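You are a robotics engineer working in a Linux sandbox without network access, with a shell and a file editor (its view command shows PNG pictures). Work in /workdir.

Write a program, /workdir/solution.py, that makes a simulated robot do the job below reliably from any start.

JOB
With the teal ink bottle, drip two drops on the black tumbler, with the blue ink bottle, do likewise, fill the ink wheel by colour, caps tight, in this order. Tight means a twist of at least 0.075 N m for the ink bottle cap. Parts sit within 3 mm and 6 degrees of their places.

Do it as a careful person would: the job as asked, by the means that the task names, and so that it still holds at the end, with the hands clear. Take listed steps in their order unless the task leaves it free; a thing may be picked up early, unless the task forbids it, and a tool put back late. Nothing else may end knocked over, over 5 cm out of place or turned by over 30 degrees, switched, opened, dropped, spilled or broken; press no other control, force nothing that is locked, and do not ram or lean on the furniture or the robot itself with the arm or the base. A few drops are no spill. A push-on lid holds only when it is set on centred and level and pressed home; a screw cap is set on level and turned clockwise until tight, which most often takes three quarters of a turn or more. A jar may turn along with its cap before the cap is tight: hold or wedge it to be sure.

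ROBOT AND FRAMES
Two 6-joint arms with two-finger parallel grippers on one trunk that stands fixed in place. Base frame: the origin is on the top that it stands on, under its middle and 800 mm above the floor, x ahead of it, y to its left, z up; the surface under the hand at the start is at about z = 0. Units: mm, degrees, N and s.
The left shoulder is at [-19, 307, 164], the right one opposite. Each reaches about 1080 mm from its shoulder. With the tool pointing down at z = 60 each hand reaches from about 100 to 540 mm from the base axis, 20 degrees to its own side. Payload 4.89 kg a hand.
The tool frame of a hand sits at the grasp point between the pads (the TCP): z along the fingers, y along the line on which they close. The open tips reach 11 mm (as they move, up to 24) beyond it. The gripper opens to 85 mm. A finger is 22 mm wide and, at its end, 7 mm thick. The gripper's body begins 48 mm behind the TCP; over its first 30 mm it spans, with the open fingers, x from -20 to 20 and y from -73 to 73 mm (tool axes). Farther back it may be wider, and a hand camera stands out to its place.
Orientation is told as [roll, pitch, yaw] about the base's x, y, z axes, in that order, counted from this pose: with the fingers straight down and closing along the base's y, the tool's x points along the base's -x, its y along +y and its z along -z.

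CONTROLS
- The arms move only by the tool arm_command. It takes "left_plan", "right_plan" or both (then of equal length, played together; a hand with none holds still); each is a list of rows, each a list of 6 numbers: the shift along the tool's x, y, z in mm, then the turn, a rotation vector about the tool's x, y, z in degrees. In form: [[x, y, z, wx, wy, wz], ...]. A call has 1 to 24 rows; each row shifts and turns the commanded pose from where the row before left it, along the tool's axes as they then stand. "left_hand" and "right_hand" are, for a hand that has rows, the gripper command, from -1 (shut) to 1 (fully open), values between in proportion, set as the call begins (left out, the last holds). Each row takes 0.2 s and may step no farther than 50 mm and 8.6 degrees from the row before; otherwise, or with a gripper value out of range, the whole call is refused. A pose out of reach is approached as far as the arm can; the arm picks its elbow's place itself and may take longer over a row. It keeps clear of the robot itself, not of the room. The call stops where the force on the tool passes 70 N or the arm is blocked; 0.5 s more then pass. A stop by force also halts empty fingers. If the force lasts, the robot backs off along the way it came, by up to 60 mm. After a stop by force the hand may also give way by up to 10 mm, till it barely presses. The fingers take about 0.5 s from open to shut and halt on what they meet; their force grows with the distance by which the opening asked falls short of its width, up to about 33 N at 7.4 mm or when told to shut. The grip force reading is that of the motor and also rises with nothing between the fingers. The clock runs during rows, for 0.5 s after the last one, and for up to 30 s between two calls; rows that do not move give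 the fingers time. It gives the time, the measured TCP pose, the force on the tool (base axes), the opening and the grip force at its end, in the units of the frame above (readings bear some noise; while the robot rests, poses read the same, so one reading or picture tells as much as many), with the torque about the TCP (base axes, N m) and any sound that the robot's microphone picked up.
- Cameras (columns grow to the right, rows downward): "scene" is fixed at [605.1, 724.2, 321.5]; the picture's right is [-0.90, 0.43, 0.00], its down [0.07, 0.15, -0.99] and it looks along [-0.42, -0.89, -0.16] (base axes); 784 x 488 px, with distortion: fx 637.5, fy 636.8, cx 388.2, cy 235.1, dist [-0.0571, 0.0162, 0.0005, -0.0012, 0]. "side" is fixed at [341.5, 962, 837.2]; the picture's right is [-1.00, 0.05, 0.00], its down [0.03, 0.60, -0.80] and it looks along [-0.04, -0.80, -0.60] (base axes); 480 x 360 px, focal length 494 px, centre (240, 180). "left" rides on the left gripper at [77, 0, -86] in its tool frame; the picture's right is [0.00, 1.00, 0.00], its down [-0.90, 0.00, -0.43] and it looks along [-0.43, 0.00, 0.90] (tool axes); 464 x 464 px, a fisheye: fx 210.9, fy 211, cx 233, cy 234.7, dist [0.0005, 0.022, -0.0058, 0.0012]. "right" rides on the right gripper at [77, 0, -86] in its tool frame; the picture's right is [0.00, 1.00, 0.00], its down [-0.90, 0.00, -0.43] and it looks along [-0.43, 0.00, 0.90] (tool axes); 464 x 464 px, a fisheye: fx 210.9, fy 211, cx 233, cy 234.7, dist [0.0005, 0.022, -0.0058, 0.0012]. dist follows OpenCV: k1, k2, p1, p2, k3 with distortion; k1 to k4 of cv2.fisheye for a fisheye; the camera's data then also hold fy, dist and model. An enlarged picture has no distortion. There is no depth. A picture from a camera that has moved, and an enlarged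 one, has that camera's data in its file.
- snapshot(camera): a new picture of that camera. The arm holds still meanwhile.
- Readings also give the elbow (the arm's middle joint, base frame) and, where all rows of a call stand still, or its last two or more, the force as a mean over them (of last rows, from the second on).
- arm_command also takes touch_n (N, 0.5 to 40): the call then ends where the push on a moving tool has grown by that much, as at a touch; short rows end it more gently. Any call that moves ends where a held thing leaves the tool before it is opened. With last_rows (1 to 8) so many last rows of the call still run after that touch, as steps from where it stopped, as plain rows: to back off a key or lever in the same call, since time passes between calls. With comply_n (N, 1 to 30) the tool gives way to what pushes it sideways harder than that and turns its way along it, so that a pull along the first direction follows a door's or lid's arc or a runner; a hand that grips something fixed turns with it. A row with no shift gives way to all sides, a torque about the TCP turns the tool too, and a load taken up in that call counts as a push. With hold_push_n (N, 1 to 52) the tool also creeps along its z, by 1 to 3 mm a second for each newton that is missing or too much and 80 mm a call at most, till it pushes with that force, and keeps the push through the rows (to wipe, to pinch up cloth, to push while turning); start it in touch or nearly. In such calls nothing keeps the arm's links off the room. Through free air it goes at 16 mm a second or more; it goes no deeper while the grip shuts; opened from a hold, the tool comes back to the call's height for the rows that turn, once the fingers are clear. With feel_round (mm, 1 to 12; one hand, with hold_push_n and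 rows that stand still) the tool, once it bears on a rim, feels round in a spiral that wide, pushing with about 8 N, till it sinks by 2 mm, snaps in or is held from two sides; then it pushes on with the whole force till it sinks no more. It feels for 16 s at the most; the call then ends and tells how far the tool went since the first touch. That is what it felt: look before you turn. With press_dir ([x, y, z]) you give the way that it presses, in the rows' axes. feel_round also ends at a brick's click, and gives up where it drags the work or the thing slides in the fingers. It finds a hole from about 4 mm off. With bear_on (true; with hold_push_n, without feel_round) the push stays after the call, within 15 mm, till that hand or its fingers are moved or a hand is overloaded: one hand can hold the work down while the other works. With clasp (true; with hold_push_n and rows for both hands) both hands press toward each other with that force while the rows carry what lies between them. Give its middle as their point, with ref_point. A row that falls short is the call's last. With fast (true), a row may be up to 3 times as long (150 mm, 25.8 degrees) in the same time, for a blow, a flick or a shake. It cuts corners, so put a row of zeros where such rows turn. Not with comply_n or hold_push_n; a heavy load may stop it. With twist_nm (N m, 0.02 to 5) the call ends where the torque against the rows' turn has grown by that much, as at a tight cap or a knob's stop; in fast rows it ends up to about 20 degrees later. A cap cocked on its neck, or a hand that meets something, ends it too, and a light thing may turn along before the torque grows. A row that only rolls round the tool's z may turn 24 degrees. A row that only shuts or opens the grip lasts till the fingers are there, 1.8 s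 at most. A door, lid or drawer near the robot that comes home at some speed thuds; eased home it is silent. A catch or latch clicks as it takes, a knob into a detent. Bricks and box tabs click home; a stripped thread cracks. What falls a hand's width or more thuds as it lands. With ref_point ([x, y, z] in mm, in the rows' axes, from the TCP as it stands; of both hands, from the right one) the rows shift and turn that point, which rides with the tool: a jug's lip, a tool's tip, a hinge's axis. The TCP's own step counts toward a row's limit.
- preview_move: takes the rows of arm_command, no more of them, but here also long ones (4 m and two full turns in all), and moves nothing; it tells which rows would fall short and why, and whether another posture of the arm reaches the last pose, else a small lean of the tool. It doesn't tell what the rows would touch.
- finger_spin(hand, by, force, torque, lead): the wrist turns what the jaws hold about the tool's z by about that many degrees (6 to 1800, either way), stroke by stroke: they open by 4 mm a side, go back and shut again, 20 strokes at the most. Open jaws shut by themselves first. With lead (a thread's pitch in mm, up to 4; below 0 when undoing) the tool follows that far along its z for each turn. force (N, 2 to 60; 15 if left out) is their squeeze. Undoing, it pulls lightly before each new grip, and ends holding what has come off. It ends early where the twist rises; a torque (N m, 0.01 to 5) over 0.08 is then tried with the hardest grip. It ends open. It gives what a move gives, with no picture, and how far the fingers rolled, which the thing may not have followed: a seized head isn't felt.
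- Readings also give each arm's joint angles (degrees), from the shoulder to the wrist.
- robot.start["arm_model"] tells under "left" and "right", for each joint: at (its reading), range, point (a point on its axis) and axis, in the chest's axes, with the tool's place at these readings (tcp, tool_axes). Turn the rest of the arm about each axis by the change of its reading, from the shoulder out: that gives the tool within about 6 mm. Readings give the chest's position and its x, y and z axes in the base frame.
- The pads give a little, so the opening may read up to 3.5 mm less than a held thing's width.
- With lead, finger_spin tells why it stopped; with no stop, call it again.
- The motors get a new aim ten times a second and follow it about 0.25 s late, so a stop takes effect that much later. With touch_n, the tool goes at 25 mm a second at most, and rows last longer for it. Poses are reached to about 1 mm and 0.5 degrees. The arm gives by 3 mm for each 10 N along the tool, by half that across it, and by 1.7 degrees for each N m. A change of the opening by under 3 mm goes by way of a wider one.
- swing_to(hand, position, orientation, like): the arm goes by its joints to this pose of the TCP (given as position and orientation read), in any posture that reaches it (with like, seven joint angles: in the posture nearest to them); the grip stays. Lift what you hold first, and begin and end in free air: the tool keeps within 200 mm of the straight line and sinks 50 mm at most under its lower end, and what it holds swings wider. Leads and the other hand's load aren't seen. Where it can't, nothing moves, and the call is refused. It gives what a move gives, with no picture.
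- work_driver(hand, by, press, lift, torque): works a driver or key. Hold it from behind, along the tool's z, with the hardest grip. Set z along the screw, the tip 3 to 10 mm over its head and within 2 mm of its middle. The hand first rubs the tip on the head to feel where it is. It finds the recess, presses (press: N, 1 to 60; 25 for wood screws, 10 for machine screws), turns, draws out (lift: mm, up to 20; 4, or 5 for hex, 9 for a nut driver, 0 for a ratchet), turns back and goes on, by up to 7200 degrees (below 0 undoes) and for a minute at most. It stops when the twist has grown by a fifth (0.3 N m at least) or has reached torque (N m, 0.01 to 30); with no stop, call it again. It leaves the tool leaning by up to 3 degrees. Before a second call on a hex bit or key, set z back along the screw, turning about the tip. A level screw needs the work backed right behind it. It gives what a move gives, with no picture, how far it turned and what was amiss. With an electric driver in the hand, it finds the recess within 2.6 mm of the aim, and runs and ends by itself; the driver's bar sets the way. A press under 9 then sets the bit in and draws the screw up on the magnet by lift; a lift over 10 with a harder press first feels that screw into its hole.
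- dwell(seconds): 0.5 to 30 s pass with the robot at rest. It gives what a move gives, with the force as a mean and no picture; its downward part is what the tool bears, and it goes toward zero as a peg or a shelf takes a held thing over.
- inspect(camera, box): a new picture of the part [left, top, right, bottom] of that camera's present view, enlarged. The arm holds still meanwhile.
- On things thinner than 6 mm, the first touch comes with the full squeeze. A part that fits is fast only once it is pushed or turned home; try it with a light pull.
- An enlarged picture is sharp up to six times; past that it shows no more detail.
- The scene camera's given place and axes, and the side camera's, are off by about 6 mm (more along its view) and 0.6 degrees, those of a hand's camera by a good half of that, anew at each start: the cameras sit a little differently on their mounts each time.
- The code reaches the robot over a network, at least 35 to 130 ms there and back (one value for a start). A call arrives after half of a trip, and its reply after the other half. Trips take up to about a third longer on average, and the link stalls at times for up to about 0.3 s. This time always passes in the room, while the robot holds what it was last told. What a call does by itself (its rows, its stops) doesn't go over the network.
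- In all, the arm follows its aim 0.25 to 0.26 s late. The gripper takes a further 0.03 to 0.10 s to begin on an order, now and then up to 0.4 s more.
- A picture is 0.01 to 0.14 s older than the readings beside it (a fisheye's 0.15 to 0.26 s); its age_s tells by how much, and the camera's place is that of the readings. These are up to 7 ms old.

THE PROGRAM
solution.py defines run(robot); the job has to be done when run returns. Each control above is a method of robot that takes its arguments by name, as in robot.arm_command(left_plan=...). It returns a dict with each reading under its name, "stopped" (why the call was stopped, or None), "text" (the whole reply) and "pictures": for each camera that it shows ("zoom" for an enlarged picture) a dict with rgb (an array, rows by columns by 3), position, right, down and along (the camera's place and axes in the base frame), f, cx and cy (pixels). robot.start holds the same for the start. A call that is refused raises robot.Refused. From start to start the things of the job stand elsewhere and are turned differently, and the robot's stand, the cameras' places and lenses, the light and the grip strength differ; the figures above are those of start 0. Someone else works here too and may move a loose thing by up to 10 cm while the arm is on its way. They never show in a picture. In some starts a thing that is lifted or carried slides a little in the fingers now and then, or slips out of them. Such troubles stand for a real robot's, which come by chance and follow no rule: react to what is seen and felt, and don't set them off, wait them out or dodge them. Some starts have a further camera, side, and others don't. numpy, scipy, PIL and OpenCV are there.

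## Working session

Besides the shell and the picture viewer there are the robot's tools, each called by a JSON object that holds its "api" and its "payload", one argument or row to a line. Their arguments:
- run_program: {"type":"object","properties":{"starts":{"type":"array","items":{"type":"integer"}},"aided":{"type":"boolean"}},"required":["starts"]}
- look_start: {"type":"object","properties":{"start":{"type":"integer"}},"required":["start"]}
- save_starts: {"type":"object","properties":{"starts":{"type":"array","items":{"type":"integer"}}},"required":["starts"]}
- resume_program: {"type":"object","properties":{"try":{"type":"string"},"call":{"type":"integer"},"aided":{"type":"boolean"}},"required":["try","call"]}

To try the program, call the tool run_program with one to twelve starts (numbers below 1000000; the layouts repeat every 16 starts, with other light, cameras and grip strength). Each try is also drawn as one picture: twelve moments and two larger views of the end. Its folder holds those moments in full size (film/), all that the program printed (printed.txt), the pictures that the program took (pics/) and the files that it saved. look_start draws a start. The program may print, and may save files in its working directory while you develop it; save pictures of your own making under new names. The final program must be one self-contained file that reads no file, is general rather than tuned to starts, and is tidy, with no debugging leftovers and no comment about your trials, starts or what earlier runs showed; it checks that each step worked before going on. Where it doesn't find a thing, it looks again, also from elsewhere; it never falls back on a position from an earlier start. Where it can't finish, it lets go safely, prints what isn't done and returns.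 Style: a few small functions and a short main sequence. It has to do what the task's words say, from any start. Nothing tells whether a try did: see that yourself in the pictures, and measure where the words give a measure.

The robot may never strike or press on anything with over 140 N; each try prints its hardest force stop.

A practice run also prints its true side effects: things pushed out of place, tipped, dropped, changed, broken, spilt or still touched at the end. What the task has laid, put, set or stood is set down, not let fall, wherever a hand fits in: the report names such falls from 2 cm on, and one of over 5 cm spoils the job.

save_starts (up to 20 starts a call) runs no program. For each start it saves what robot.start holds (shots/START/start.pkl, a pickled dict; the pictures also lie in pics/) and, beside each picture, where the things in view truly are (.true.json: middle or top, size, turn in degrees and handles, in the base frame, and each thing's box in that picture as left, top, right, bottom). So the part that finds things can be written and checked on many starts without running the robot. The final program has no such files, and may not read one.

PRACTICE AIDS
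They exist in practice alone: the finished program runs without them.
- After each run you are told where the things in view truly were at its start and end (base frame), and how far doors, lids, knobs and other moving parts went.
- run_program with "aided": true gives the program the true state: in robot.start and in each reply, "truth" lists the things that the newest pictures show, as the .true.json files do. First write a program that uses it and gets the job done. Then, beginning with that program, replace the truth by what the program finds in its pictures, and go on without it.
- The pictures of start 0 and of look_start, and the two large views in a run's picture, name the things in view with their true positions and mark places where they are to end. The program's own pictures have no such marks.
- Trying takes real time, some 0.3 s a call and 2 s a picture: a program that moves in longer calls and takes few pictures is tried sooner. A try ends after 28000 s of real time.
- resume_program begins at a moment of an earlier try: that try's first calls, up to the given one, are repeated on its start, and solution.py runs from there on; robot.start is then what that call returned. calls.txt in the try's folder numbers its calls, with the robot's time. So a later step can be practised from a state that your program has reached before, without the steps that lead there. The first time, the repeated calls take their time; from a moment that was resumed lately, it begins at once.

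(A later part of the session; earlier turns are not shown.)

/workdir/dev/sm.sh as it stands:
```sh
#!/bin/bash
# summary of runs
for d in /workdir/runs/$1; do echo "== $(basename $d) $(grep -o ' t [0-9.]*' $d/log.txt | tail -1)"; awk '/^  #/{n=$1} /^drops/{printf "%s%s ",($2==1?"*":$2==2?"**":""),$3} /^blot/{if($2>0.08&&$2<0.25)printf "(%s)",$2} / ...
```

{"api": "run_program", "payload": {
  "starts": [63,76,92,107,162,166,201,205,206,209,212,213]
}}

```text
start 63: the program ran to its end; ended at 210 s after 132 calls; force stops 0; side effects: none; picture: runs/068_start63/film.png
truly, at the start (base frame, mm): teal ink bottle middle [220.0, -217.0, 43.0], turned 179.0 degrees; black tumbler middle [350.0, 135.0, 96.0], turned 0.0 degrees; blue ink bottle middle [174.0, -298.0, 43.0], turned -103.0 degrees; red ink bottle middle [300.0, -164.0, 43.0], turned -71.0 degrees; orange ink bottle middle [293.0, -225.0, 43.0], turned -48.0 degrees; yellow ink bottle middle [348.0, -321.0, 43.0], turned -98.0 degrees; green ink bottle middle [297.0, -340.0, 43.0], turned -109.0 degrees; purple ink bottle middle [246.0, -305.0, 43.0], turned 79.0 degrees; pink ink bottle middle [221.0, -362.0, 43.0], turned 148.0 degrees; white ink bottle middle [207.0, -160.0, 43.0], turned -71.0 degrees; ink bottle cap middle [162.0, -175.0, 17.0], turned -90.0 degrees; ink bottle cap middle [150.0, -234.0, 17.0], turned -84.0 degrees; ink bottle cap middle [246.0, -305.0, 73.0], turned 79.0 degrees; ink bottle cap middle [221.0, -362.0, 73.0], turned 148.0 degrees; ink bottle cap middle [297.0, -340.0, 73.0], turned -109.0 degrees; ink bottle cap middle [299.0, -397.0, 73.0], turned -106.0 degrees
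truly, at the end (base frame, mm): teal ink bottle middle [125.0, 14.0, 43.0], turned 82.0 degrees; black tumbler middle [350.0, 134.0, 96.0], turned 0.0 degrees; blue ink bottle middle [175.0, -297.0, 43.0], turned -95.0 degrees; red ink bottle middle [300.0, -164.0, 43.0], turned -71.0 degrees; orange ink bottle middle [293.0, -225.0, 43.0], turned -48.0 degrees; yellow ink bottle middle [348.0, -321.0, 43.0], turned -98.0 degrees; green ink bottle middle [297.0, -340.0, 43.0], turned -109.0 degrees; purple ink bottle middle [246.0, -305.0, 43.0], turned 79.0 degrees; pink ink bottle middle [221.0, -362.0, 43.0], turned 148.0 degrees; white ink bottle middle [207.0, -160.0, 43.0], turned -71.0 degrees; ink bottle cap middle [162.0, -175.0, 17.0], turned -90.0 degrees; ink bottle cap middle [150.0, -234.0, 17.0], turned -84.0 degrees; ink bottle cap middle [246.0, -305.0, 73.0], turned 79.0 degrees; ink bottle cap middle [221.0, -362.0, 73.0], turned 148.0 degrees; ink bottle cap middle [297.0, -340.0, 73.0], turned -109.0 degrees; ink bottle cap middle [293.0, -225.0, 73.0], turned -48.0 degrees
truly, parts that move: drive socket turns from 0 (shut) to 360 (open) degrees: 337.7 at the start, 337.7 to 2901.4 on the way, 2901.4 at the end; turner switch turns from -12 (shut) to 12 (open) degrees: 12 at the start, 12 to 12 on the way, 12 at the end
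Trouble: a thing has slipped in the fingers
Not done: teal, teal, teal

start 76: the program ran to its end; ended at 438 s after 357 calls; force stops 0; side effects: none; picture: runs/068_start76/film.png
truly, at the start (base frame, mm): teal ink bottle middle [215.0, -200.0, 43.0], turned -72.0 degrees; black tumbler middle [350.0, 135.0, 96.0], turned 0.0 degrees; blue ink bottle middle [206.0, -254.0, 43.0], turned -70.0 degrees; red ink bottle middle [297.0, -142.0, 43.0], turned -142.0 degrees; orange ink bottle middle [274.0, -198.0, 43.0], turned -85.0 degrees; yellow ink bottle middle [345.0, -324.0, 43.0], turned -14.0 degrees; green ink bottle middle [290.0, -264.0, 43.0], turned -96.0 degrees; purple ink bottle middle [207.0, -316.0, 43.0], turned -89.0 degrees; pink ink bottle middle [238.0, -409.0, 13.0], turned -93.0 degrees; white ink bottle middle [232.0, -142.0, 43.0], turned -84.0 degrees; ink bottle cap middle [167.0, -173.0, 17.0], turned -91.0 degrees; ink bottle cap middle [157.0, -229.0, 17.0], turned -90.0 degrees; white tumbler middle [675.0, -439.0, 285.0], turned -90.0 degrees; pink foam arm middle [675.0, -435.0, 175.0], turned -90.0 degrees; lid middle [535.0, -180.0, 83.0], turned -65.0 degrees; alcohol spray bottle trigger middle [649.0, -550.0, 180.0], turned to -0.0 degrees (shut 0.0, open 20.0)
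truly, at the end (base frame, mm): teal ink bottle middle [125.0, 13.0, 43.0], turned -161.0 degrees; black tumbler middle [350.0, 134.0, 96.0], turned -180.0 degrees; blue ink bottle middle [166.0, 6.0, 43.0], turned -69.0 degrees; red ink bottle middle [297.0, -142.0, 43.0], turned -142.0 degrees; orange ink bottle middle [274.0, -198.0, 43.0], turned -85.0 degrees; yellow ink bottle middle [345.0, -324.0, 43.0], turned -14.0 degrees; green ink bottle middle [290.0, -264.0, 43.0], turned -96.0 degrees; purple ink bottle middle [207.0, -316.0, 43.0], turned -89.0 degrees; pink ink bottle middle [238.0, -409.0, 13.0], turned -93.0 degrees; white ink bottle middle [232.0, -142.0, 43.0], turned -84.0 degrees; ink bottle cap middle [167.0, -173.0, 17.0], turned -91.0 degrees; ink bottle cap middle [157.0, -229.0, 17.0], turned -90.0 degrees; ink bottle cap middle [232.0, -142.0, 73.0], turned -84.0 degrees; ink bottle cap middle [297.0, -142.0, 73.0], turned -142.0 degrees; ink bottle cap middle [274.0, -198.0, 73.0], turned -85.0 degrees; turner arm middle [350.0, 245.0, 96.0], turned -180.0 degrees
truly, parts that move: alcohol spray bottle trigger turns from 0 (shut) to 20 (open) degrees: -0 at the start, -0 to -0 on the way, -0 at the end; drive socket turns from 0 (shut) to 360 (open) degrees: 359.5 at the start, 359.5 to 3336.2 on the way, 3336.2 at the end; dial turns from 0 (shut) to 355 (open) degrees: 0 at the start, 0 to 0 on the way, 0 at the end; turner switch turns from -12 (shut) to 12 (open) degrees: 12 at the start, 12 to 12 on the way, 12 at the end
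Trouble: the fingers find no stroke to pump with
Not done: teal, teal, teal

start 92: the program ran to its end; ended at 357 s after 241 calls; force stops 0; side effects: none; picture: runs/068_start92/film.png
truly, at the start (base frame, mm): teal ink bottle middle [215.0, -200.0, 43.0], turned -72.0 degrees; black tumbler middle [350.0, 135.0, 96.0], turned 0.0 degrees; blue ink bottle middle [206.0, -254.0, 43.0], turned -70.0 degrees; red ink bottle middle [297.0, -142.0, 43.0], turned -142.0 degrees; orange ink bottle middle [274.0, -198.0, 43.0], turned -85.0 degrees; yellow ink bottle middle [345.0, -324.0, 43.0], turned -14.0 degrees; green ink bottle middle [290.0, -264.0, 43.0], turned -96.0 degrees; purple ink bottle middle [207.0, -316.0, 43.0], turned -89.0 degrees; pink ink bottle middle [238.0, -409.0, 13.0], turned -93.0 degrees; white ink bottle middle [232.0, -142.0, 43.0], turned -84.0 degrees; ink bottle cap middle [167.0, -173.0, 17.0], turned -91.0 degrees; ink bottle cap middle [157.0, -229.0, 17.0], turned -90.0 degrees; heat gun switch middle [368.0, -563.0, 49.0], slid to 0.0 (shut 0.0, open 16.0); white tumbler middle [675.0, -439.0, 285.0], turned -90.0 degrees; pink foam arm middle [675.0, -435.0, 175.0], turned -90.0 degrees; heat gun middle [396.0, -520.0, 28.0], turned 60.0 degrees
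truly, at the end (base frame, mm): teal ink bottle middle [127.0, 15.0, 43.0], turned -161.0 degrees; black tumbler middle [350.0, 134.0, 96.0], turned 0.0 degrees; blue ink bottle middle [169.0, 5.0, 43.0], turned -70.0 degrees; red ink bottle middle [297.0, -142.0, 43.0], turned -142.0 degrees; orange ink bottle middle [274.0, -198.0, 43.0], turned -85.0 degrees; yellow ink bottle middle [345.0, -324.0, 43.0], turned -14.0 degrees; green ink bottle middle [290.0, -264.0, 43.0], turned -96.0 degrees; purple ink bottle middle [207.0, -316.0, 43.0], turned -89.0 degrees; pink ink bottle middle [238.0, -409.0, 13.0], turned -93.0 degrees; white ink bottle middle [232.0, -142.0, 43.0], turned -84.0 degrees; ink bottle cap middle [167.0, -173.0, 17.0], turned -91.0 degrees; ink bottle cap middle [157.0, -229.0, 17.0], turned -90.0 degrees; ink bottle cap middle [232.0, -142.0, 73.0], turned -84.0 degrees; ink bottle cap middle [297.0, -142.0, 73.0], turned -142.0 degrees; ink bottle cap middle [274.0, -198.0, 73.0], turned -85.0 degrees; turner arm middle [350.0, 245.0, 96.0], turned 0.0 degrees
truly, parts that move: heat gun switch slides from 0 (shut) to 16 (open) mm: 0 at the start, 0 to 0 on the way, 0 at the end; drive socket turns from 0 (shut) to 360 (open) degrees: 378.4 at the start, 378.4 to 5343.2 on the way, 5343.2 at the end; turner switch turns from -12 (shut) to 12 (open) degrees: 12 at the start, 12 to 12 on the way, 12 at the end
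Not done: teal, teal, teal, blue, blue, blue

start 107: the program ran to its end; ended at 190 s after 120 calls; force stops 0; side effects: none; picture: runs/068_start107/film.png
truly, at the start (base frame, mm): teal ink bottle middle [226.0, -210.0, 43.0], turned -168.0 degrees; black tumbler middle [350.0, 135.0, 96.0], turned 0.0 degrees; blue ink bottle middle [246.0, -271.0, 43.0], turned -169.0 degrees; red ink bottle middle [307.0, -132.0, 43.0], turned -96.0 degrees; orange ink bottle middle [283.0, -209.0, 43.0], turned -87.0 degrees; yellow ink bottle middle [365.0, -324.0, 43.0], turned -105.0 degrees; green ink bottle middle [299.0, -329.0, 43.0], turned -173.0 degrees; purple ink bottle middle [251.0, -320.0, 43.0], turned 98.0 degrees; pink ink bottle middle [165.0, -308.0, 43.0], turned -105.0 degrees; white ink bottle middle [186.0, -119.0, 43.0], turned -52.0 degrees; ink bottle cap middle [159.0, -188.0, 17.0], turned -89.0 degrees; ink bottle cap middle [162.0, -233.0, 17.0], turned -90.0 degrees; lid middle [535.0, -180.0, 83.0], turned -65.0 degrees; dial middle [550.0, -120.0, 48.0], turned to 0.0 degrees (shut 0.0, open 355.0); ring light button middle [706.0, 46.0, 52.0], slid to -0.0 (shut 0.0, open 3.0); ink bottle cap middle [251.0, -320.0, 73.0], turned 98.0 degrees
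truly, at the end (base frame, mm): teal ink bottle middle [130.0, 15.0, 43.0], turned 97.0 degrees; black tumbler middle [350.0, 134.0, 96.0], turned 0.0 degrees; blue ink bottle middle [246.0, -271.0, 43.0], turned -169.0 degrees; red ink bottle middle [307.0, -132.0, 43.0], turned -96.0 degrees; orange ink bottle middle [283.0, -209.0, 43.0], turned -87.0 degrees; yellow ink bottle middle [365.0, -324.0, 43.0], turned -105.0 degrees; green ink bottle middle [299.0, -329.0, 43.0], turned -173.0 degrees; purple ink bottle middle [251.0, -320.0, 43.0], turned 98.0 degrees; pink ink bottle middle [165.0, -308.0, 43.0], turned -105.0 degrees; white ink bottle middle [186.0, -119.0, 43.0], turned -52.0 degrees; ink bottle cap middle [159.0, -188.0, 17.0], turned -89.0 degrees; ink bottle cap middle [162.0, -233.0, 17.0], turned -90.0 degrees; ink bottle cap middle [186.0, -119.0, 73.0], turned -52.0 degrees; ink bottle cap middle [307.0, -132.0, 73.0], turned -96.0 degrees; turner arm middle [350.0, 245.0, 96.0], turned 0.0 degrees; ink bottle cap middle [283.0, -209.0, 73.0], turned -87.0 degrees
truly, parts that move: dial turns from 0 (shut) to 355 (open) degrees: 0 at the start, 0 to 0 on the way, 0 at the end; ring light button slides from 0 (shut) to 3 (open) mm: -0 at the start, -0 to -0 on the way, -0 at the end; drive socket turns from 0 (shut) to 360 (open) degrees: 2300.9 at the start, 2300.9 to 2605.3 on the way, 2605.3 at the end; turner switch turns from -12 (shut) to 12 (open) degrees: 12 at the start, 12 to 12 on the way, 12 at the end
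Trouble: the held thing has touched nothing
Not done: teal, teal, teal

start 162: the program ran to its end; ended at 265 s after 157 calls; force stops 0; side effects: none; picture: runs/068_start162/film.png
truly, at the start (base frame, mm): teal ink bottle middle [223.0, -201.0, 43.0], turned -82.0 degrees; black tumbler middle [350.0, 135.0, 96.0], turned 0.0 degrees; blue ink bottle middle [211.0, -258.0, 43.0], turned -70.0 degrees; red ink bottle middle [275.0, -173.0, 43.0], turned 78.0 degrees; orange ink bottle middle [363.0, -347.0, 43.0], turned -89.0 degrees; yellow ink bottle middle [297.0, -229.0, 43.0], turned -81.0 degrees; green ink bottle middle [283.0, -277.0, 43.0], turned -88.0 degrees; purple ink bottle middle [184.0, -313.0, 43.0], turned -62.0 degrees; pink ink bottle middle [234.0, -380.0, 43.0], turned 95.0 degrees; white ink bottle middle [187.0, -99.0, 43.0], turned -85.0 degrees; ink bottle cap middle [180.0, -166.0, 17.0], turned -101.0 degrees; ink bottle cap middle [162.0, -233.0, 17.0], turned -90.0 degrees; ink bottle cap middle [299.0, -397.0, 73.0], turned -106.0 degrees; ink bottle cap middle [234.0, -380.0, 73.0], turned 95.0 degrees; ink bottle cap middle [363.0, -347.0, 73.0], turned -89.0 degrees; ink bottle cap middle [283.0, -277.0, 73.0], turned -88.0 degrees
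truly, at the end (base frame, mm): teal ink bottle middle [127.0, 16.0, 43.0], turned -173.0 degrees; black tumbler middle [350.0, 134.0, 96.0], turned 0.0 degrees; blue ink bottle middle [166.0, 6.0, 43.0], turned -70.0 degrees; red ink bottle middle [275.0, -173.0, 43.0], turned 78.0 degrees; orange ink bottle middle [363.0, -347.0, 43.0], turned -89.0 degrees; yellow ink bottle middle [297.0, -229.0, 43.0], turned -81.0 degrees; green ink bottle middle [283.0, -277.0, 43.0], turned -88.0 degrees; purple ink bottle middle [184.0, -313.0, 43.0], turned -62.0 degrees; pink ink bottle middle [234.0, -380.0, 43.0], turned 95.0 degrees; white ink bottle middle [187.0, -99.0, 43.0], turned -85.0 degrees; ink bottle cap middle [180.0, -166.0, 17.0], turned -101.0 degrees; ink bottle cap middle [162.0, -233.0, 17.0], turned -90.0 degrees; ink bottle cap middle [187.0, -99.0, 73.0], turned -85.0 degrees; ink bottle cap middle [275.0, -173.0, 73.0], turned 78.0 degrees; turner arm middle [350.0, 245.0, 96.0], turned 0.0 degrees; parchment sheet middle [365.0, 89.0, 1.0], its own corners [[202.0, 272.0, 0.0], [224.0, -112.0, 5.0], [529.0, -94.0, 5.0], [506.0, 290.0, 0.0]], 100% lying open
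truly, parts that move: drive socket turns from 0 (shut) to 360 (open) degrees: 360.2 at the start, 360.2 to 3963.8 on the way, 3963.8 at the end; dial turns from 0 (shut) to 355 (open) degrees: 0 at the start, 0 to 0 on the way, 0 at the end; turner switch turns from -12 (shut) to 12 (open) degrees: 12 at the start, 12 to 12 on the way, 12 at the end
Not done: teal, teal, teal, blue, blue, blue

start 166: the program ran to its end; ended at 410 s after 329 calls; force stops 0; side effects: none; picture: runs/068_start166/film.png
truly, at the start (base frame, mm): teal ink bottle middle [211.0, -201.0, 43.0], turned -71.0 degrees; black tumbler middle [350.0, 135.0, 96.0], turned 0.0 degrees; blue ink bottle middle [211.0, -258.0, 43.0], turned -70.0 degrees; red ink bottle middle [289.0, -163.0, 43.0], turned 6.0 degrees; orange ink bottle middle [285.0, -217.0, 43.0], turned 136.0 degrees; yellow ink bottle middle [361.0, -337.0, 43.0], turned -89.0 degrees; green ink bottle middle [270.0, -273.0, 43.0], turned -77.0 degrees; purple ink bottle middle [154.0, -296.0, 43.0], turned -72.0 degrees; pink ink bottle middle [215.0, -377.0, 43.0], turned -105.0 degrees; white ink bottle middle [196.0, -129.0, 43.0], turned -98.0 degrees; ink bottle cap middle [162.0, -175.0, 17.0], turned -90.0 degrees; ink bottle cap middle [162.0, -233.0, 17.0], turned -90.0 degrees; ink bottle cap middle [270.0, -273.0, 73.0], turned -77.0 degrees; ink bottle cap middle [215.0, -377.0, 73.0], turned -105.0 degrees; ink bottle cap middle [285.0, -217.0, 73.0], turned 136.0 degrees; ink bottle cap middle [154.0, -296.0, 73.0], turned -72.0 degrees
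truly, at the end (base frame, mm): teal ink bottle middle [129.0, 17.0, 43.0], turned -158.0 degrees; black tumbler middle [350.0, 134.0, 96.0], turned 0.0 degrees; blue ink bottle middle [169.0, 7.0, 43.0], turned -66.0 degrees; red ink bottle middle [289.0, -163.0, 43.0], turned 6.0 degrees; orange ink bottle middle [285.0, -217.0, 43.0], turned 136.0 degrees; yellow ink bottle middle [361.0, -337.0, 43.0], turned -89.0 degrees; green ink bottle middle [270.0, -273.0, 43.0], turned -77.0 degrees; purple ink bottle middle [154.0, -296.0, 43.0], turned -72.0 degrees; pink ink bottle middle [215.0, -377.0, 43.0], turned -105.0 degrees; white ink bottle middle [196.0, -129.0, 43.0], turned -98.0 degrees; ink bottle cap middle [162.0, -175.0, 17.0], turned -90.0 degrees; ink bottle cap middle [162.0, -233.0, 17.0], turned -90.0 degrees; ink bottle cap middle [196.0, -129.0, 73.0], turned -98.0 degrees; ink bottle cap middle [289.0, -163.0, 73.0], turned 6.0 degrees; turner arm middle [350.0, 245.0, 96.0], turned 0.0 degrees; parchment sheet middle [365.0, 89.0, 1.0], its own corners [[202.0, 272.0, 0.0], [224.0, -112.0, 5.0], [529.0, -94.0, 5.0], [506.0, 290.0, 0.0]], 100% lying open
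truly, parts that move: drive socket turns from 0 (shut) to 360 (open) degrees: 323.9 at the start, 323.9 to 2507.8 on the way, 2507.8 at the end; dial turns from 0 (shut) to 355 (open) degrees: 0 at the start, 0 to 0 on the way, 0 at the end; turner switch turns from -12 (shut) to 12 (open) degrees: 12 at the start, 12 to 12 on the way, 12 at the end
Trouble: the fingers find no stroke to pump with
Not done: teal, teal, teal

start 201: the program ran to its end; ended at 201 s after 133 calls; force stops 0; side effects: none; picture: runs/068_start201/film.png
truly, at the start (base frame, mm): teal ink bottle middle [211.0, -204.0, 43.0], turned -61.0 degrees; black tumbler middle [350.0, 135.0, 96.0], turned 0.0 degrees; blue ink bottle middle [215.0, -275.0, 43.0], turned -69.0 degrees; red ink bottle middle [297.0, -177.0, 43.0], turned -90.0 degrees; orange ink bottle middle [276.0, -232.0, 43.0], turned -65.0 degrees; yellow ink bottle middle [277.0, -287.0, 43.0], turned -32.0 degrees; green ink bottle middle [361.0, -341.0, 43.0], turned -106.0 degrees; purple ink bottle middle [179.0, -327.0, 43.0], turned 2.0 degrees; pink ink bottle middle [244.0, -352.0, 43.0], turned 79.0 degrees; white ink bottle middle [240.0, -142.0, 43.0], turned -88.0 degrees; ink bottle cap middle [159.0, -187.0, 17.0], turned -80.0 degrees; ink bottle cap middle [166.0, -252.0, 17.0], turned -89.0 degrees; lid middle [535.0, -180.0, 83.0], turned -65.0 degrees; dial middle [550.0, -120.0, 48.0], turned to 0.0 degrees (shut 0.0, open 355.0); lid middle [535.0, -255.0, 83.0], turned -92.0 degrees; glitter jar middle [535.0, -180.0, 43.0], turned -65.0 degrees
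truly, at the end (base frame, mm): teal ink bottle middle [128.0, 16.0, 43.0], turned -155.0 degrees; black tumbler middle [350.0, 134.0, 96.0], turned 180.0 degrees; blue ink bottle middle [215.0, -275.0, 43.0], turned -69.0 degrees; red ink bottle middle [297.0, -177.0, 43.0], turned -90.0 degrees; orange ink bottle middle [276.0, -232.0, 43.0], turned -65.0 degrees; yellow ink bottle middle [277.0, -287.0, 43.0], turned -32.0 degrees; green ink bottle middle [361.0, -341.0, 43.0], turned -106.0 degrees; purple ink bottle middle [179.0, -327.0, 43.0], turned 2.0 degrees; pink ink bottle middle [244.0, -352.0, 43.0], turned 79.0 degrees; white ink bottle middle [240.0, -142.0, 43.0], turned -88.0 degrees; ink bottle cap middle [159.0, -187.0, 17.0], turned -80.0 degrees; ink bottle cap middle [166.0, -252.0, 17.0], turned -89.0 degrees; ink bottle cap middle [240.0, -142.0, 73.0], turned -88.0 degrees; ink bottle cap middle [297.0, -177.0, 73.0], turned -90.0 degrees; turner arm middle [350.0, 245.0, 96.0], turned 180.0 degrees; ink bottle cap middle [276.0, -232.0, 73.0], turned -65.0 degrees
truly, parts that move: dial turns from 0 (shut) to 355 (open) degrees: 0 at the start, 0 to 0 on the way, 0 at the end; drive socket turns from 0 (shut) to 360 (open) degrees: 347.9 at the start, 347.9 to 3051.5 on the way, 3051.5 at the end; turner switch turns from -12 (shut) to 12 (open) degrees: 12 at the start, 12 to 12 on the way, 12 at the end
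Trouble: a thing has slipped in the fingers
Not done: teal, teal, teal

start 205: the program ran to its end; ended at 293 s after 179 calls; force stops 0; side effects: none; picture: runs/068_start205/film.png
truly, at the start (base frame, mm): teal ink bottle middle [208.0, -203.0, 43.0], turned -69.0 degrees; black tumbler middle [350.0, 135.0, 96.0], turned 0.0 degrees; blue ink bottle middle [245.0, -273.0, 43.0], turned 71.0 degrees; red ink bottle middle [285.0, -165.0, 43.0], turned 113.0 degrees; orange ink bottle middle [264.0, -219.0, 43.0], turned -79.0 degrees; yellow ink bottle middle [294.0, -274.0, 43.0], turned -92.0 degrees; green ink bottle middle [422.0, -329.0, 43.0], turned 163.0 degrees; purple ink bottle middle [217.0, -331.0, 43.0], turned -67.0 degrees; pink ink bottle middle [176.0, -394.0, 43.0], turned 95.0 degrees; white ink bottle middle [194.0, -87.0, 43.0], turned -57.0 degrees; ink bottle cap middle [158.0, -179.0, 17.0], turned -87.0 degrees; ink bottle cap middle [162.0, -233.0, 17.0], turned -90.0 degrees; lid middle [535.0, -180.0, 83.0], turned -65.0 degrees; dial middle [550.0, -120.0, 48.0], turned to 0.0 degrees (shut 0.0, open 355.0); kitchen timer middle [550.0, -120.0, 17.0], turned -90.0 degrees; ink bottle cap middle [299.0, -397.0, 73.0], turned -106.0 degrees
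truly, at the end (base frame, mm): teal ink bottle middle [131.0, 74.0, 43.0], turned -150.0 degrees; black tumbler middle [350.0, 134.0, 96.0], turned -180.0 degrees; blue ink bottle middle [185.0, 5.0, 43.0], turned 91.0 degrees; red ink bottle middle [285.0, -165.0, 43.0], turned 113.0 degrees; orange ink bottle middle [264.0, -219.0, 43.0], turned -79.0 degrees; yellow ink bottle middle [294.0, -274.0, 43.0], turned -92.0 degrees; green ink bottle middle [422.0, -329.0, 43.0], turned 163.0 degrees; purple ink bottle middle [217.0, -331.0, 43.0], turned -67.0 degrees; pink ink bottle middle [176.0, -394.0, 43.0], turned 95.0 degrees; white ink bottle middle [194.0, -87.0, 43.0], turned -57.0 degrees; ink bottle cap middle [158.0, -179.0, 17.0], turned -87.0 degrees; ink bottle cap middle [162.0, -233.0, 17.0], turned -90.0 degrees; ink bottle cap middle [194.0, -87.0, 73.0], turned -57.0 degrees; ink bottle cap middle [285.0, -165.0, 73.0], turned 113.0 degrees; turner arm middle [350.0, 245.0, 96.0], turned -180.0 degrees; parchment sheet middle [365.0, 89.0, 1.0], its own corners [[202.0, 272.0, 0.0], [224.0, -112.0, 5.0], [529.0, -94.0, 5.0], [506.0, 290.0, 0.0]], 100% lying open
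truly, parts that move: dial turns from 0 (shut) to 355 (open) degrees: 0 at the start, 0 to 0 on the way, 0 at the end; drive socket turns from 0 (shut) to 360 (open) degrees: 359.8 at the start, 359.8 to 4379 on the way, 4379 at the end; turner switch turns from -12 (shut) to 12 (open) degrees: 12 at the start, 12 to 12 on the way, 12 at the end
Not done: teal, teal, teal, blue, blue, blue

start 206: the program ran to its end; ended at 397 s after 322 calls; force stops 0; side effects: none; picture: runs/068_start206/film.png
truly, at the start (base frame, mm): teal ink bottle middle [216.0, -198.0, 43.0], turned -72.0 degrees; black tumbler middle [350.0, 135.0, 96.0], turned 0.0 degrees; blue ink bottle middle [213.0, -272.0, 43.0], turned -67.0 degrees; red ink bottle middle [290.0, -178.0, 43.0], turned -104.0 degrees; orange ink bottle middle [384.0, -341.0, 43.0], turned -95.0 degrees; yellow ink bottle middle [293.0, -271.0, 43.0], turned -122.0 degrees; green ink bottle middle [272.0, -333.0, 43.0], turned 30.0 degrees; purple ink bottle middle [216.0, -327.0, 43.0], turned 5.0 degrees; pink ink bottle middle [221.0, -404.0, 43.0], turned 8.0 degrees; white ink bottle middle [215.0, -146.0, 43.0], turned -102.0 degrees; ink bottle cap middle [167.0, -171.0, 17.0], turned -91.0 degrees; ink bottle cap middle [163.0, -250.0, 17.0], turned -86.0 degrees; white tumbler middle [675.0, -439.0, 285.0], turned -90.0 degrees; pink foam arm middle [675.0, -435.0, 175.0], turned -90.0 degrees; alcohol spray bottle trigger middle [649.0, -550.0, 180.0], turned to -0.0 degrees (shut 0.0, open 20.0); green foam arm middle [675.0, -326.0, 175.0], turned -90.0 degrees
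truly, at the end (base frame, mm): teal ink bottle middle [126.0, 14.0, 43.0], turned -162.0 degrees; black tumbler middle [350.0, 134.0, 96.0], turned 180.0 degrees; blue ink bottle middle [165.0, 6.0, 43.0], turned -65.0 degrees; red ink bottle middle [290.0, -178.0, 43.0], turned -104.0 degrees; orange ink bottle middle [384.0, -341.0, 43.0], turned -95.0 degrees; yellow ink bottle middle [293.0, -271.0, 43.0], turned -122.0 degrees; green ink bottle middle [272.0, -333.0, 43.0], turned 30.0 degrees; purple ink bottle middle [216.0, -327.0, 43.0], turned 5.0 degrees; pink ink bottle middle [221.0, -404.0, 43.0], turned 8.0 degrees; white ink bottle middle [215.0, -146.0, 43.0], turned -102.0 degrees; ink bottle cap middle [167.0, -171.0, 17.0], turned -91.0 degrees; ink bottle cap middle [163.0, -250.0, 17.0], turned -86.0 degrees; ink bottle cap middle [215.0, -146.0, 73.0], turned -102.0 degrees; ink bottle cap middle [290.0, -178.0, 73.0], turned -104.0 degrees; turner arm middle [350.0, 245.0, 96.0], turned 180.0 degrees; parchment sheet middle [365.0, 89.0, 1.0], its own corners [[202.0, 272.0, 0.0], [224.0, -112.0, 5.0], [529.0, -94.0, 5.0], [506.0, 290.0, 0.0]], 100% lying open
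truly, parts that move: alcohol spray bottle trigger turns from 0 (shut) to 20 (open) degrees: -0 at the start, -0 to -0 on the way, -0 at the end; drive socket turns from 0 (shut) to 360 (open) degrees: 365.2 at the start, 365.2 to 2533.3 on the way, 2533.3 at the end; dial turns from 0 (shut) to 355 (open) degrees: 0 at the start, 0 to 0 on the way, 0 at the end
Trouble: the fingers find no stroke to pump with
Not done: teal, teal, teal

start 209: the program ran to its end; ended at 265 s after 171 calls; force stops 0; side effects: none; picture: runs/068_start209/film.png
truly, at the start (base frame, mm): teal ink bottle middle [226.0, -184.0, 43.0], turned -64.0 degrees; black tumbler middle [350.0, 135.0, 96.0], turned 0.0 degrees; blue ink bottle middle [212.0, -242.0, 43.0], turned -76.0 degrees; red ink bottle middle [305.0, -138.0, 43.0], turned 169.0 degrees; orange ink bottle middle [290.0, -211.0, 43.0], turned -80.0 degrees; yellow ink bottle middle [347.0, -312.0, 43.0], turned -107.0 degrees; green ink bottle middle [419.0, -337.0, 43.0], turned -70.0 degrees; purple ink bottle middle [237.0, -315.0, 43.0], turned -82.0 degrees; pink ink bottle middle [163.0, -322.0, 43.0], turned -93.0 degrees; white ink bottle middle [192.0, -119.0, 43.0], turned -79.0 degrees; ink bottle cap middle [174.0, -164.0, 17.0], turned -83.0 degrees; ink bottle cap middle [166.0, -212.0, 17.0], turned -96.0 degrees; ink bottle cap middle [299.0, -397.0, 73.0], turned -106.0 degrees; ink bottle cap middle [347.0, -312.0, 73.0], turned -107.0 degrees; ink bottle cap middle [237.0, -315.0, 73.0], turned -82.0 degrees; ink bottle cap middle [419.0, -337.0, 73.0], turned -70.0 degrees
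truly, at the end (base frame, mm): teal ink bottle middle [127.0, 14.0, 43.0], turned -154.0 degrees; black tumbler middle [350.0, 134.0, 96.0], turned 0.0 degrees; blue ink bottle middle [167.0, 5.0, 43.0], turned -77.0 degrees; red ink bottle middle [305.0, -138.0, 43.0], turned 169.0 degrees; orange ink bottle middle [290.0, -211.0, 43.0], turned -80.0 degrees; yellow ink bottle middle [347.0, -312.0, 43.0], turned -107.0 degrees; green ink bottle middle [419.0, -337.0, 43.0], turned -70.0 degrees; purple ink bottle middle [237.0, -315.0, 43.0], turned -82.0 degrees; pink ink bottle middle [163.0, -322.0, 43.0], turned -93.0 degrees; white ink bottle middle [192.0, -119.0, 43.0], turned -79.0 degrees; ink bottle cap middle [174.0, -164.0, 17.0], turned -83.0 degrees; ink bottle cap middle [166.0, -212.0, 17.0], turned -96.0 degrees; ink bottle cap middle [192.0, -119.0, 73.0], turned -79.0 degrees; ink bottle cap middle [305.0, -138.0, 73.0], turned 169.0 degrees; turner arm middle [350.0, 245.0, 96.0], turned 0.0 degrees; parchment sheet middle [365.0, 89.0, 1.0], its own corners [[202.0, 272.0, 0.0], [224.0, -112.0, 5.0], [529.0, -94.0, 5.0], [506.0, 290.0, 0.0]], 100% lying open
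truly, parts that move: drive socket turns from 0 (shut) to 360 (open) degrees: 601.1 at the start, 601.1 to 3984.7 on the way, 3984.7 at the end; turner switch turns from -12 (shut) to 12 (open) degrees: 12 at the start, 12 to 12 on the way, 12 at the end
Not done: teal, teal, teal, blue, blue, blue

start 212: the program ran to its end; ended at 102 s after 57 calls; force stops 0; side effects: none; picture: runs/068_start212/film.png
truly, at the start (base frame, mm): teal ink bottle middle [234.0, -192.0, 43.0], turned 78.0 degrees; black tumbler middle [350.0, 135.0, 96.0], turned 0.0 degrees; blue ink bottle middle [216.0, -271.0, 43.0], turned 101.0 degrees; red ink bottle middle [283.0, -180.0, 43.0], turned -91.0 degrees; orange ink bottle middle [274.0, -247.0, 43.0], turned -70.0 degrees; yellow ink bottle middle [280.0, -330.0, 43.0], turned -169.0 degrees; green ink bottle middle [336.0, -333.0, 43.0], turned 28.0 degrees; purple ink bottle middle [162.0, -320.0, 43.0], turned -80.0 degrees; pink ink bottle middle [213.0, -410.0, 43.0], turned 53.0 degrees; white ink bottle middle [215.0, -142.0, 43.0], turned -111.0 degrees; ink bottle cap middle [162.0, -175.0, 17.0], turned -90.0 degrees; ink bottle cap middle [163.0, -250.0, 17.0], turned -96.0 degrees; ink bottle cap middle [162.0, -320.0, 73.0], turned -80.0 degrees; ink bottle cap middle [280.0, -330.0, 73.0], turned -169.0 degrees; ink bottle cap middle [213.0, -410.0, 73.0], turned 53.0 degrees; ink bottle cap middle [274.0, -247.0, 73.0], turned -70.0 degrees
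truly, at the end (base frame, mm): teal ink bottle middle [267.0, -218.0, 14.0], turned 60.0 degrees; black tumbler middle [350.0, 135.0, 96.0], turned -180.0 degrees; blue ink bottle middle [216.0, -271.0, 43.0], turned 101.0 degrees; red ink bottle middle [283.0, -180.0, 43.0], turned -91.0 degrees; orange ink bottle middle [274.0, -247.0, 43.0], turned -70.0 degrees; yellow ink bottle middle [280.0, -330.0, 43.0], turned -169.0 degrees; green ink bottle middle [336.0, -333.0, 43.0], turned 28.0 degrees; purple ink bottle middle [162.0, -320.0, 43.0], turned -80.0 degrees; pink ink bottle middle [213.0, -410.0, 43.0], turned 53.0 degrees; white ink bottle middle [215.0, -142.0, 43.0], turned -111.0 degrees; ink bottle cap middle [162.0, -175.0, 17.0], turned -90.0 degrees; ink bottle cap middle [163.0, -250.0, 17.0], turned -96.0 degrees; ink bottle cap middle [283.0, -180.0, 73.0], turned -91.0 degrees; ink bottle cap middle [215.0, -142.0, 73.0], turned -111.0 degrees; ink bottle cap middle [274.0, -247.0, 73.0], turned -70.0 degrees; ink bottle cap middle [280.0, -330.0, 73.0], turned -169.0 degrees
truly, parts that move: drive socket turns from 0 (shut) to 360 (open) degrees: 330.5 at the start, 330.5 to 608.3 on the way, 608.3 at the end; dial turns from 0 (shut) to 355 (open) degrees: 0 at the start, 0 to 0 on the way, 0 at the end
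Trouble: a thing has slipped in the fingers
Done.

start 213: the program ran to its end; ended at 275 s after 184 calls; force stops 0; side effects: none; picture: runs/068_start213/film.png
truly, at the start (base frame, mm): teal ink bottle middle [224.0, -153.0, 43.0], turned -77.0 degrees; black tumbler middle [350.0, 185.0, 96.0], turned 0.0 degrees; blue ink bottle middle [217.0, -203.0, 43.0], turned -77.0 degrees; red ink bottle middle [243.0, -95.0, 43.0], turned -123.0 degrees; orange ink bottle middle [343.0, -280.0, 43.0], turned -33.0 degrees; yellow ink bottle middle [300.0, -185.0, 43.0], turned -94.0 degrees; green ink bottle middle [261.0, -278.0, 43.0], turned 132.0 degrees; purple ink bottle middle [184.0, -272.0, 43.0], turned -109.0 degrees; pink ink bottle middle [205.0, -361.0, 43.0], turned -116.0 degrees; white ink bottle middle [185.0, -60.0, 43.0], turned -57.0 degrees; ink bottle cap middle [178.0, -122.0, 17.0], turned -96.0 degrees; ink bottle cap middle [172.0, -173.0, 17.0], turned -96.0 degrees; ink bottle cap middle [299.0, -347.0, 73.0], turned -106.0 degrees; heat gun switch middle [368.0, -513.0, 49.0], slid to 0.0 (shut 0.0, open 16.0); ink bottle cap middle [343.0, -280.0, 73.0], turned -33.0 degrees; lid middle [535.0, -130.0, 83.0], turned -65.0 degrees
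truly, at the end (base frame, mm): teal ink bottle middle [125.0, 66.0, 43.0], turned -167.0 degrees; black tumbler middle [350.0, 184.0, 96.0], turned 180.0 degrees; blue ink bottle middle [165.0, 66.0, 43.0], turned -77.0 degrees; red ink bottle middle [243.0, -95.0, 43.0], turned -123.0 degrees; orange ink bottle middle [343.0, -280.0, 43.0], turned -33.0 degrees; yellow ink bottle middle [300.0, -185.0, 43.0], turned -94.0 degrees; green ink bottle middle [261.0, -278.0, 43.0], turned 132.0 degrees; purple ink bottle middle [184.0, -272.0, 43.0], turned -109.0 degrees; pink ink bottle middle [205.0, -361.0, 43.0], turned -116.0 degrees; white ink bottle middle [185.0, -60.0, 43.0], turned -57.0 degrees; ink bottle cap middle [178.0, -122.0, 17.0], turned -96.0 degrees; ink bottle cap middle [172.0, -173.0, 17.0], turned -96.0 degrees; ink bottle cap middle [185.0, -60.0, 73.0], turned -57.0 degrees; ink bottle cap middle [243.0, -95.0, 73.0], turned -123.0 degrees; turner arm middle [350.0, 295.0, 96.0], turned 180.0 degrees; parchment sheet middle [365.0, 139.0, 1.0], its own corners [[202.0, 322.0, 0.0], [224.0, -62.0, 5.0], [529.0, -44.0, 5.0], [506.0, 340.0, 0.0]], 100% lying open
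truly, parts that move: heat gun switch slides from 0 (shut) to 16 (open) mm: 0 at the start, 0 to 0 on the way, 0 at the end; dial turns from 0 (shut) to 355 (open) degrees: 0 at the start, 0 to 0 on the way, 0 at the end; drive socket turns from 0 (shut) to 360 (open) degrees: 2401.1 at the start, 2401.1 to 4129.1 on the way, 4129.1 at the end; turner switch turns from -12 (shut) to 12 (open) degrees: 12 at the start, 12 to 12 on the way, 12 at the end
Not done: teal, teal, teal, blue, blue, blue
```

```bash
cd /workdir && dev/sm.sh '068_*' | cut -c1-900; python3 dev/t49.py '068_*'
```

```text
== 068_start107  t 190.4
|6| 23.75-22.5:10.1+5.0 *23.75-22.5:9.8+5.7 23.75-22.5:10.2+4.8 *23.75-22.5:9.9+5.3 23.75-22.5:10.2+5.1 *23.75-22.5:10.4+4.6 
   #110 the held thing has touched nothing

== 068_start162  t 264.8
|3| 24.5-23.5:11.4+5.8 *24.5-23.5:11.4+5.2 *24.5-23.5:11.4+5.7 *24.5-23.5:11.2+5.6 |3| 24.5-23.5:11.2+5.8 *24.5-23.5:11.4+5.5 *24.5-23.5:11.8+4.8 24.5-23.5:11.2+5.8 *24.5-23.5:11.6+6.0 
== 068_start166  t 410.3
|3| 24.5-23.5:12.9+6.9 *24.5-23.5:12.9+6.5 *24.5-23.5:13.1+7.1 *24.5-23.5:12.4+7.1 
   #324 the fingers find no stroke to pump with

== 068_start201  t 201.4
|4| 24-23:13.1+3.9 24-23:13.1+3.5 24-23:13.7+3.4 24-23:13.4+3.5 *24-23:13.1+3.7 24-23:13.7+2.9 24-23:13.3+3.9 24-23:13.6+3.3 *24-23:14.0+2.8 24-23:13.0+3.6 24-23:13.3+3.7 24-23:13.6+3.7 24-23:13.9+3.0 *24-23:13.6+3.5 
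   #131 a thing has slipped in the fingers

== 068_start205  t 293.4
|2| 24.25-23.5:12.6+5.5 *24.25-23.5:13.4+4.3 24.25-23.5:12.7+4.8 *24.25-23.5:12.4+5.5 24.25-23.5:12.6+5.7 *24.25-23.5:12.9+5.3 |2| 24.25-23.5:12.6+5.1 *24.25-23.5:12.8+5.2 24.25-23.5:12.1+5.5 *24.25-23.5:12.1+5.5 24.25-23.5:13.0+4.7 *24.25-23.5:12.9+5.2 
== 068_start206  t 397.0
|3| 24.5-23.5:11.9+7.1 *24.5-23.5:12.9+5.9 *24.5-23.5:13.2+5.8 *24.5-23.5:12.5+6.6 
   #315 the fingers find no stroke to pump with

== 068_start209  t 265.2
|5| 24-23:12.4+5.0 *24-23:12.2+5.3 24-23:12.0+5.3 *24-23:12.2+5.2 24-23:12.0+5.1 *24-23:12.0+5.0 |5| 24-23:11.9+5.4 *24-23:12.1+5.5 24-23:12.0+5.2 *24-23:12.3+5.0 24-23:11.9+5.5 *24-23:12.2+5.1 
== 068_start212  t 101.5

   #55 a thing has slipped in the fingers

== 068_start213  t 275.4
|5| 23.5-22.5:11.1+4.2 23.5-22.5:11.2+4.4 *23.5-22.5:11.0+4.6 23.5-22.5:11.3+4.3 *23.5-22.5:10.9+4.4 (0.09)23.5-22.5:10.9+4.5 *23.5-22.5:11.1+4.3 |7| 23.75-22.5:11.3+4.3 23.75-22.5:11.0+4.9 *23.75-22.5:11.2+4.3 23.75-22.5:10.8+4.6 *23.75-22.5:10.9+4.5 23.75-22.5:10.7+4.7 *23.75-22.5:11.7+4.1 
== 068_start63  t 209.7
|12| 22.75-21:10.1+5.0 *22.75-21:9.7+5.4 22.75-21:9.9+5.3 *22.75-21:10.2+5.3 *22.75-21:10.5+4.8 
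   #130 a thing has slipped in the fingers

== 068_start76  t 438.0
|14| 23-22:17.0+7.2 *23-22:21.4+3.5 23-22:20.9+4.0 23-22:21.5+3.1 23-22:20.7+3.8 *23-22:21.3+2.9 23-22:21.7+2.9 23-22:21.0+3.7 23-22:20.9+3.9 23-22:21.4+3.0 *23-22:20.3+4.3 
   #351 the fingers find no stroke to pump with

== 068_start92  t 356.8
|18| 22.5-20:10.4+4.7 *22.5-20:10.3+4.9 22.5-20:9.7+5.9 *22.5-20:9.7+5.6 *22.5-20:10.6+5.0 |14| 21.5-20:12.4+2.9 21.5-20:11.7+4.0 21.5-20:11.8+4.0 21.5-20:12.2+2.7 *21.5-20:12.0+3.5 21.5-20:11.7+4.1 21.5-20:12.0+3.6 21.5-20:12.0+4.2 *21.5-20:12.4+3.4 21.5-20:12.6+3.0 21.5-20:12.3+3.2 21.5-20:11.9+3.7 21.5-20:12.3+3.3 *21.5-20:12.3+3.2 
runs/068_start63 14 14 [3, 3, 2]
runs/068_start76 20 20 [3, 5, 6]
runs/068_start92 31 31 [3, 3, 2, 6, 5, 6]
runs/068_start107 15 15 [3, 3, 3]
runs/068_start162 21 21 [3, 2, 2, 3, 2, 3]
runs/068_start166 13 13 [3, 2, 2]
runs/068_start201 23 23 [6, 5, 6]
runs/068_start205 24 24 [3, 3, 3, 3, 3, 3]
runs/068_start206 13 13 [3, 2, 2]
runs/068_start209 24 24 [3, 3, 3, 3, 3, 3]Traceback (most recent call last):
  File "/workdir/dev/t49.py", line 25, in <module>
    out.append(np.vstack(ims)); print(d,len(files),len(snaps),[len(g) for g in groups])
               ~~~~~~~~~^^^^^
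    return _nx.concatenate(arrs, 0, dtype=dtype, casting=casting)
           ~~~~~~~~~~~~~~~^^^^^^^^^^^^^^^^^^^^^^^^^^^^^^^^^^^^^^^
ValueError: need at least one array to concatenate
```

```bash
cd /workdir && f(){ sed -E 's/ M [-0-9.]*//; s/ q7 [-0-9.]*//; s/arm_c plan=//; s/STOP stopped in row/STOP/' | cut -c1-150; }; for s in 107 201 63 212; do echo "== $s"; grep -B7 "^TROUBLE" runs/068_start$s/log.txt | grep -v "^blot\|^drops\|snapshot" | f; done; for s in 76 166 206; do echo "== $s"; awk '/^locate open blue/{n++} n>=2&&/plan=2 hand=/{for(i=1;i<=NF;i++){if($i=="g")g=$(i+1); if($i~/^hand=/)h=substr($i,6)}; if(k++%2){if(h!=l)printf "\n%s (%.0f):",h,g; l=h; printf " %.1f",g-p} p=g}' runs/068_start$s/log.txt | head -12; done; echo; for d in runs/068_*; do echo $d $(grep "touch_n=3.*w 2[5-8]\." $d/log.txt | awk -F'[][]' '{split($2,a," "); print a[3]}'); done
```

```text
== 107
  #106 24 t 164.2 [337.3 183.1 266.5] [-0.4 69.9 -1.6] F [ 0.3  0.1 -0.7] w 27.9 g 15.2  
  #107 1 t 165.0 [337.3 183.  266.3] [-0.7 69.9 -1.9] F [ 0.   0.3 -0.3] w 27.9 g 15.1  
  #108 14 t 168.4 [131.6  12.8  55.1] [  0.8  70.  -18.8] F [-0.2  0.7  0.1] w 27.9 g 15.1  
  #109 2 t 169.4 [131.1  13.5  54.3] [  0.8  70.  -18.8] F [ 0.6 -0.4  0.3] w 27.9 g 14.7  
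  #110 7 touch_n=3 t 171.3 [131.3  14.2  25.1] [  0.8  70.  -18.8] F [-0.8 -0.5 -0.6] w 27.9 g 15.4  
TROUBLE the held thing has touched nothing
== 201
  #127 4 hand=23.0 t 188.1 [334.6 184.9 239.1] [ -30.6  -67.  -147.7] F [-0.2 -0.2 -0.9] w 27.6 g 17.1  
  #129 24 t 193.9 [334.2 185.3 268.5] [-0.3 69.7 -1.1] F [ 0.2 -0.1 -0.7] w 27.6 g 16.9  
  #130 1 t 194.7 [334.2 185.3 268.4] [-0.6 69.7 -1.4] F [ 0.3 -0.5  0.4] w 27.6 g 16.5  
  #131 14 t 198.2 [130.7  14.9  54.8] [  0.1  70.1 -19.8] F [-0.2  0.6  0.3] w 26.9 g 0.0  
TROUBLE a thing has slipped in the fingers
== 63
  #125 inspect
locate open blue 0.49 [ 173.26 -298.56    0.  ] [ 173.48 -297.92    0.  ] [0. 0. 1.]
  #126 2 t 200.7 [ 175.  -297.8  115.7] [ -0.1   0.1 -20.1] F [0.1 0.5 0.1] w 35.4 g 0.0  
  #127 2 t 201.7 [ 173.2 -298.4  114.6] [ -0.1   0.1 -20.1] F [ 0.2 -0.6 -0.1] w 35.4 g 0.1  
  #128 9 touch_n=5 t 204.1 [ 174.3 -298.    80.6] [ -0.1   0.1 -20.1] F [ 0.6  0.3 -0.4] w 35.4 g 0.0  
  #129 1 hand=0.0 t 205.3 [ 174.3 -298.    80.7] [ -0.1   0.1 -20.1] F [0.4 0.4 1.1] w 14.8 g 19.9  
  #130 6 t 207.1 [ 176.3 -298.7  189. ] [ -0.1   0.1 -20.1] F [-0.3 -0.5 -0.1] w 0.0 g 14.9  {'heard': 'thud'}
TROUBLE a thing has slipped in the fingers
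== 212
  #50 8 hand=35.0 t 92.2 [ 231.7 -195.5  133.7] [-0.1  0.1 69.9] F [ 0.1 -0.5  0. ] w 35.2 g 0.0  
  #51 inspect
locate open teal 0.56 [ 233.36 -193.07    0.  ] [ 233.8  -193.39    0.  ] [0. 0. 1.]
  #52 2 t 93.6 [ 234.3 -193.4  113.9] [-0.1  0.1 69.9] F [ 0.1  0.8 -0.5] w 35.2 g 0.1  
  #53 8 touch_n=5 t 95.8 [ 234.6 -193.1   80.5] [-0.1  0.1 69.9] F [-0.3  0.3 -0.7] w 35.2 g 0.0  
  #54 1 hand=0.0 t 97.0 [ 234.6 -193.1   80.6] [-0.1  0.1 69.9] F [ 0.  -0.4  0.4] w 14.7 g 35.4  
  #55 6 t 98.8 [ 235.6 -192.6  191.8] [-0.1  0.1 69.9] F [-0.3  0.1  0.7] w 0.2 g 27.8  
TROUBLE a thing has slipped in the fingers
== 76

23.5 (16): -0.1 6.6
23.0 (20): 0.0 3.4 7.1
22.5 (25): 4.2 6.6 7.2
22.0 (24): -0.2 3.7 7.1
21.5 (24): 0.0 0.3 -0.1 3.7 8.0
21.0 (32): 7.8
20.5 (33): 0.0 7.1
20.0 (41): 8.2
19.5 (41): 0.5 -0.4 0.4 -0.2 14.1
19.0 (40): -0.5 -0.1 0.4 0.0 -0.3 -0.6 14.1
18.5 (41): 0.2 -0.3 -0.1 -0.5 0.1 0.9 0.6 0.1 14.2
== 166

23.5 (19): 6.4 6.6 6.5 7.0 7.1
23.0 (20): -0.2 7.0
22.5 (24): 0.0 3.6 6.9
22.0 (24): 0.0 0.7 4.2 3.8 6.3 3.2 7.3
21.5 (23): -0.8 0.2 0.4 -0.4 11.0
21.0 (31): -0.1 7.4
20.5 (40): 7.9
20.0 (40): -0.1 0.3 -0.4 14.0
19.5 (40): 0.3 0.3 0.0 -0.2 0.4 13.3
19.0 (39): -0.5 0.3 -0.1 0.5 0.3 -1.1 0.3 14.7
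18.5 (40): 1.0 0.1 -0.4 0.4 0.6 -0.5 0.5 0.0 0.0 13.2
== 206

23.5 (19): 3.7 6.7
23.0 (19): 0.2 7.0
22.5 (23): -0.4 3.4 6.9
22.0 (23): 0.0 -0.2 3.1 3.3 6.8
21.5 (31): 8.2
21.0 (31): -0.6 7.2
20.5 (39): 7.8
20.0 (40): 0.6 -0.2 -0.4 -0.1 14.3
19.5 (39): 0.8 -0.3 -0.1 0.6 -0.6 -0.1 14.0
19.0 (39): 0.2 0.2 0.5 0.6 0.8 0.5 0.2 0.5 13.5
18.5 (39): 0.2 -0.2 0.4 0.0 0.3 0.3 -0.2 -0.1 0.6 0.8 13.7

runs/068_start107 25.1 25. 25.1
runs/068_start162 32.3 33.2
runs/068_start166 32. 37.
runs/068_start201
runs/068_start205 31.1 30.6
runs/068_start206 33.1 32.8
runs/068_start209 32.4 30.2
runs/068_start212
runs/068_start213 32.5 30.8
runs/068_start63 33.
runs/068_start76 32.7 33.1
runs/068_start92 31.7 32.
```

```bash
cd /workdir && python3 - <<'EOF'
import cv2,glob,numpy as np
rows=[]
for d,idx in (('107',(7,11,15)),('201',(7,15,23)),('76',(7,14,20)),('92',(15,23,31))):
    fs=sorted(glob.glob(f'runs/068_start{d}/pics/*left.png'))
    rows.append(np.vstack([cv2.resize(cv2.imread(fs[i])[60:360,133:333],None,fx=1,fy=1) for i in idx[::2]]))
cv2.imwrite('view/a.png',np.uint8((np.hstack(rows)/255)**0.7*255))
EOF
```

```text
(no output)
```

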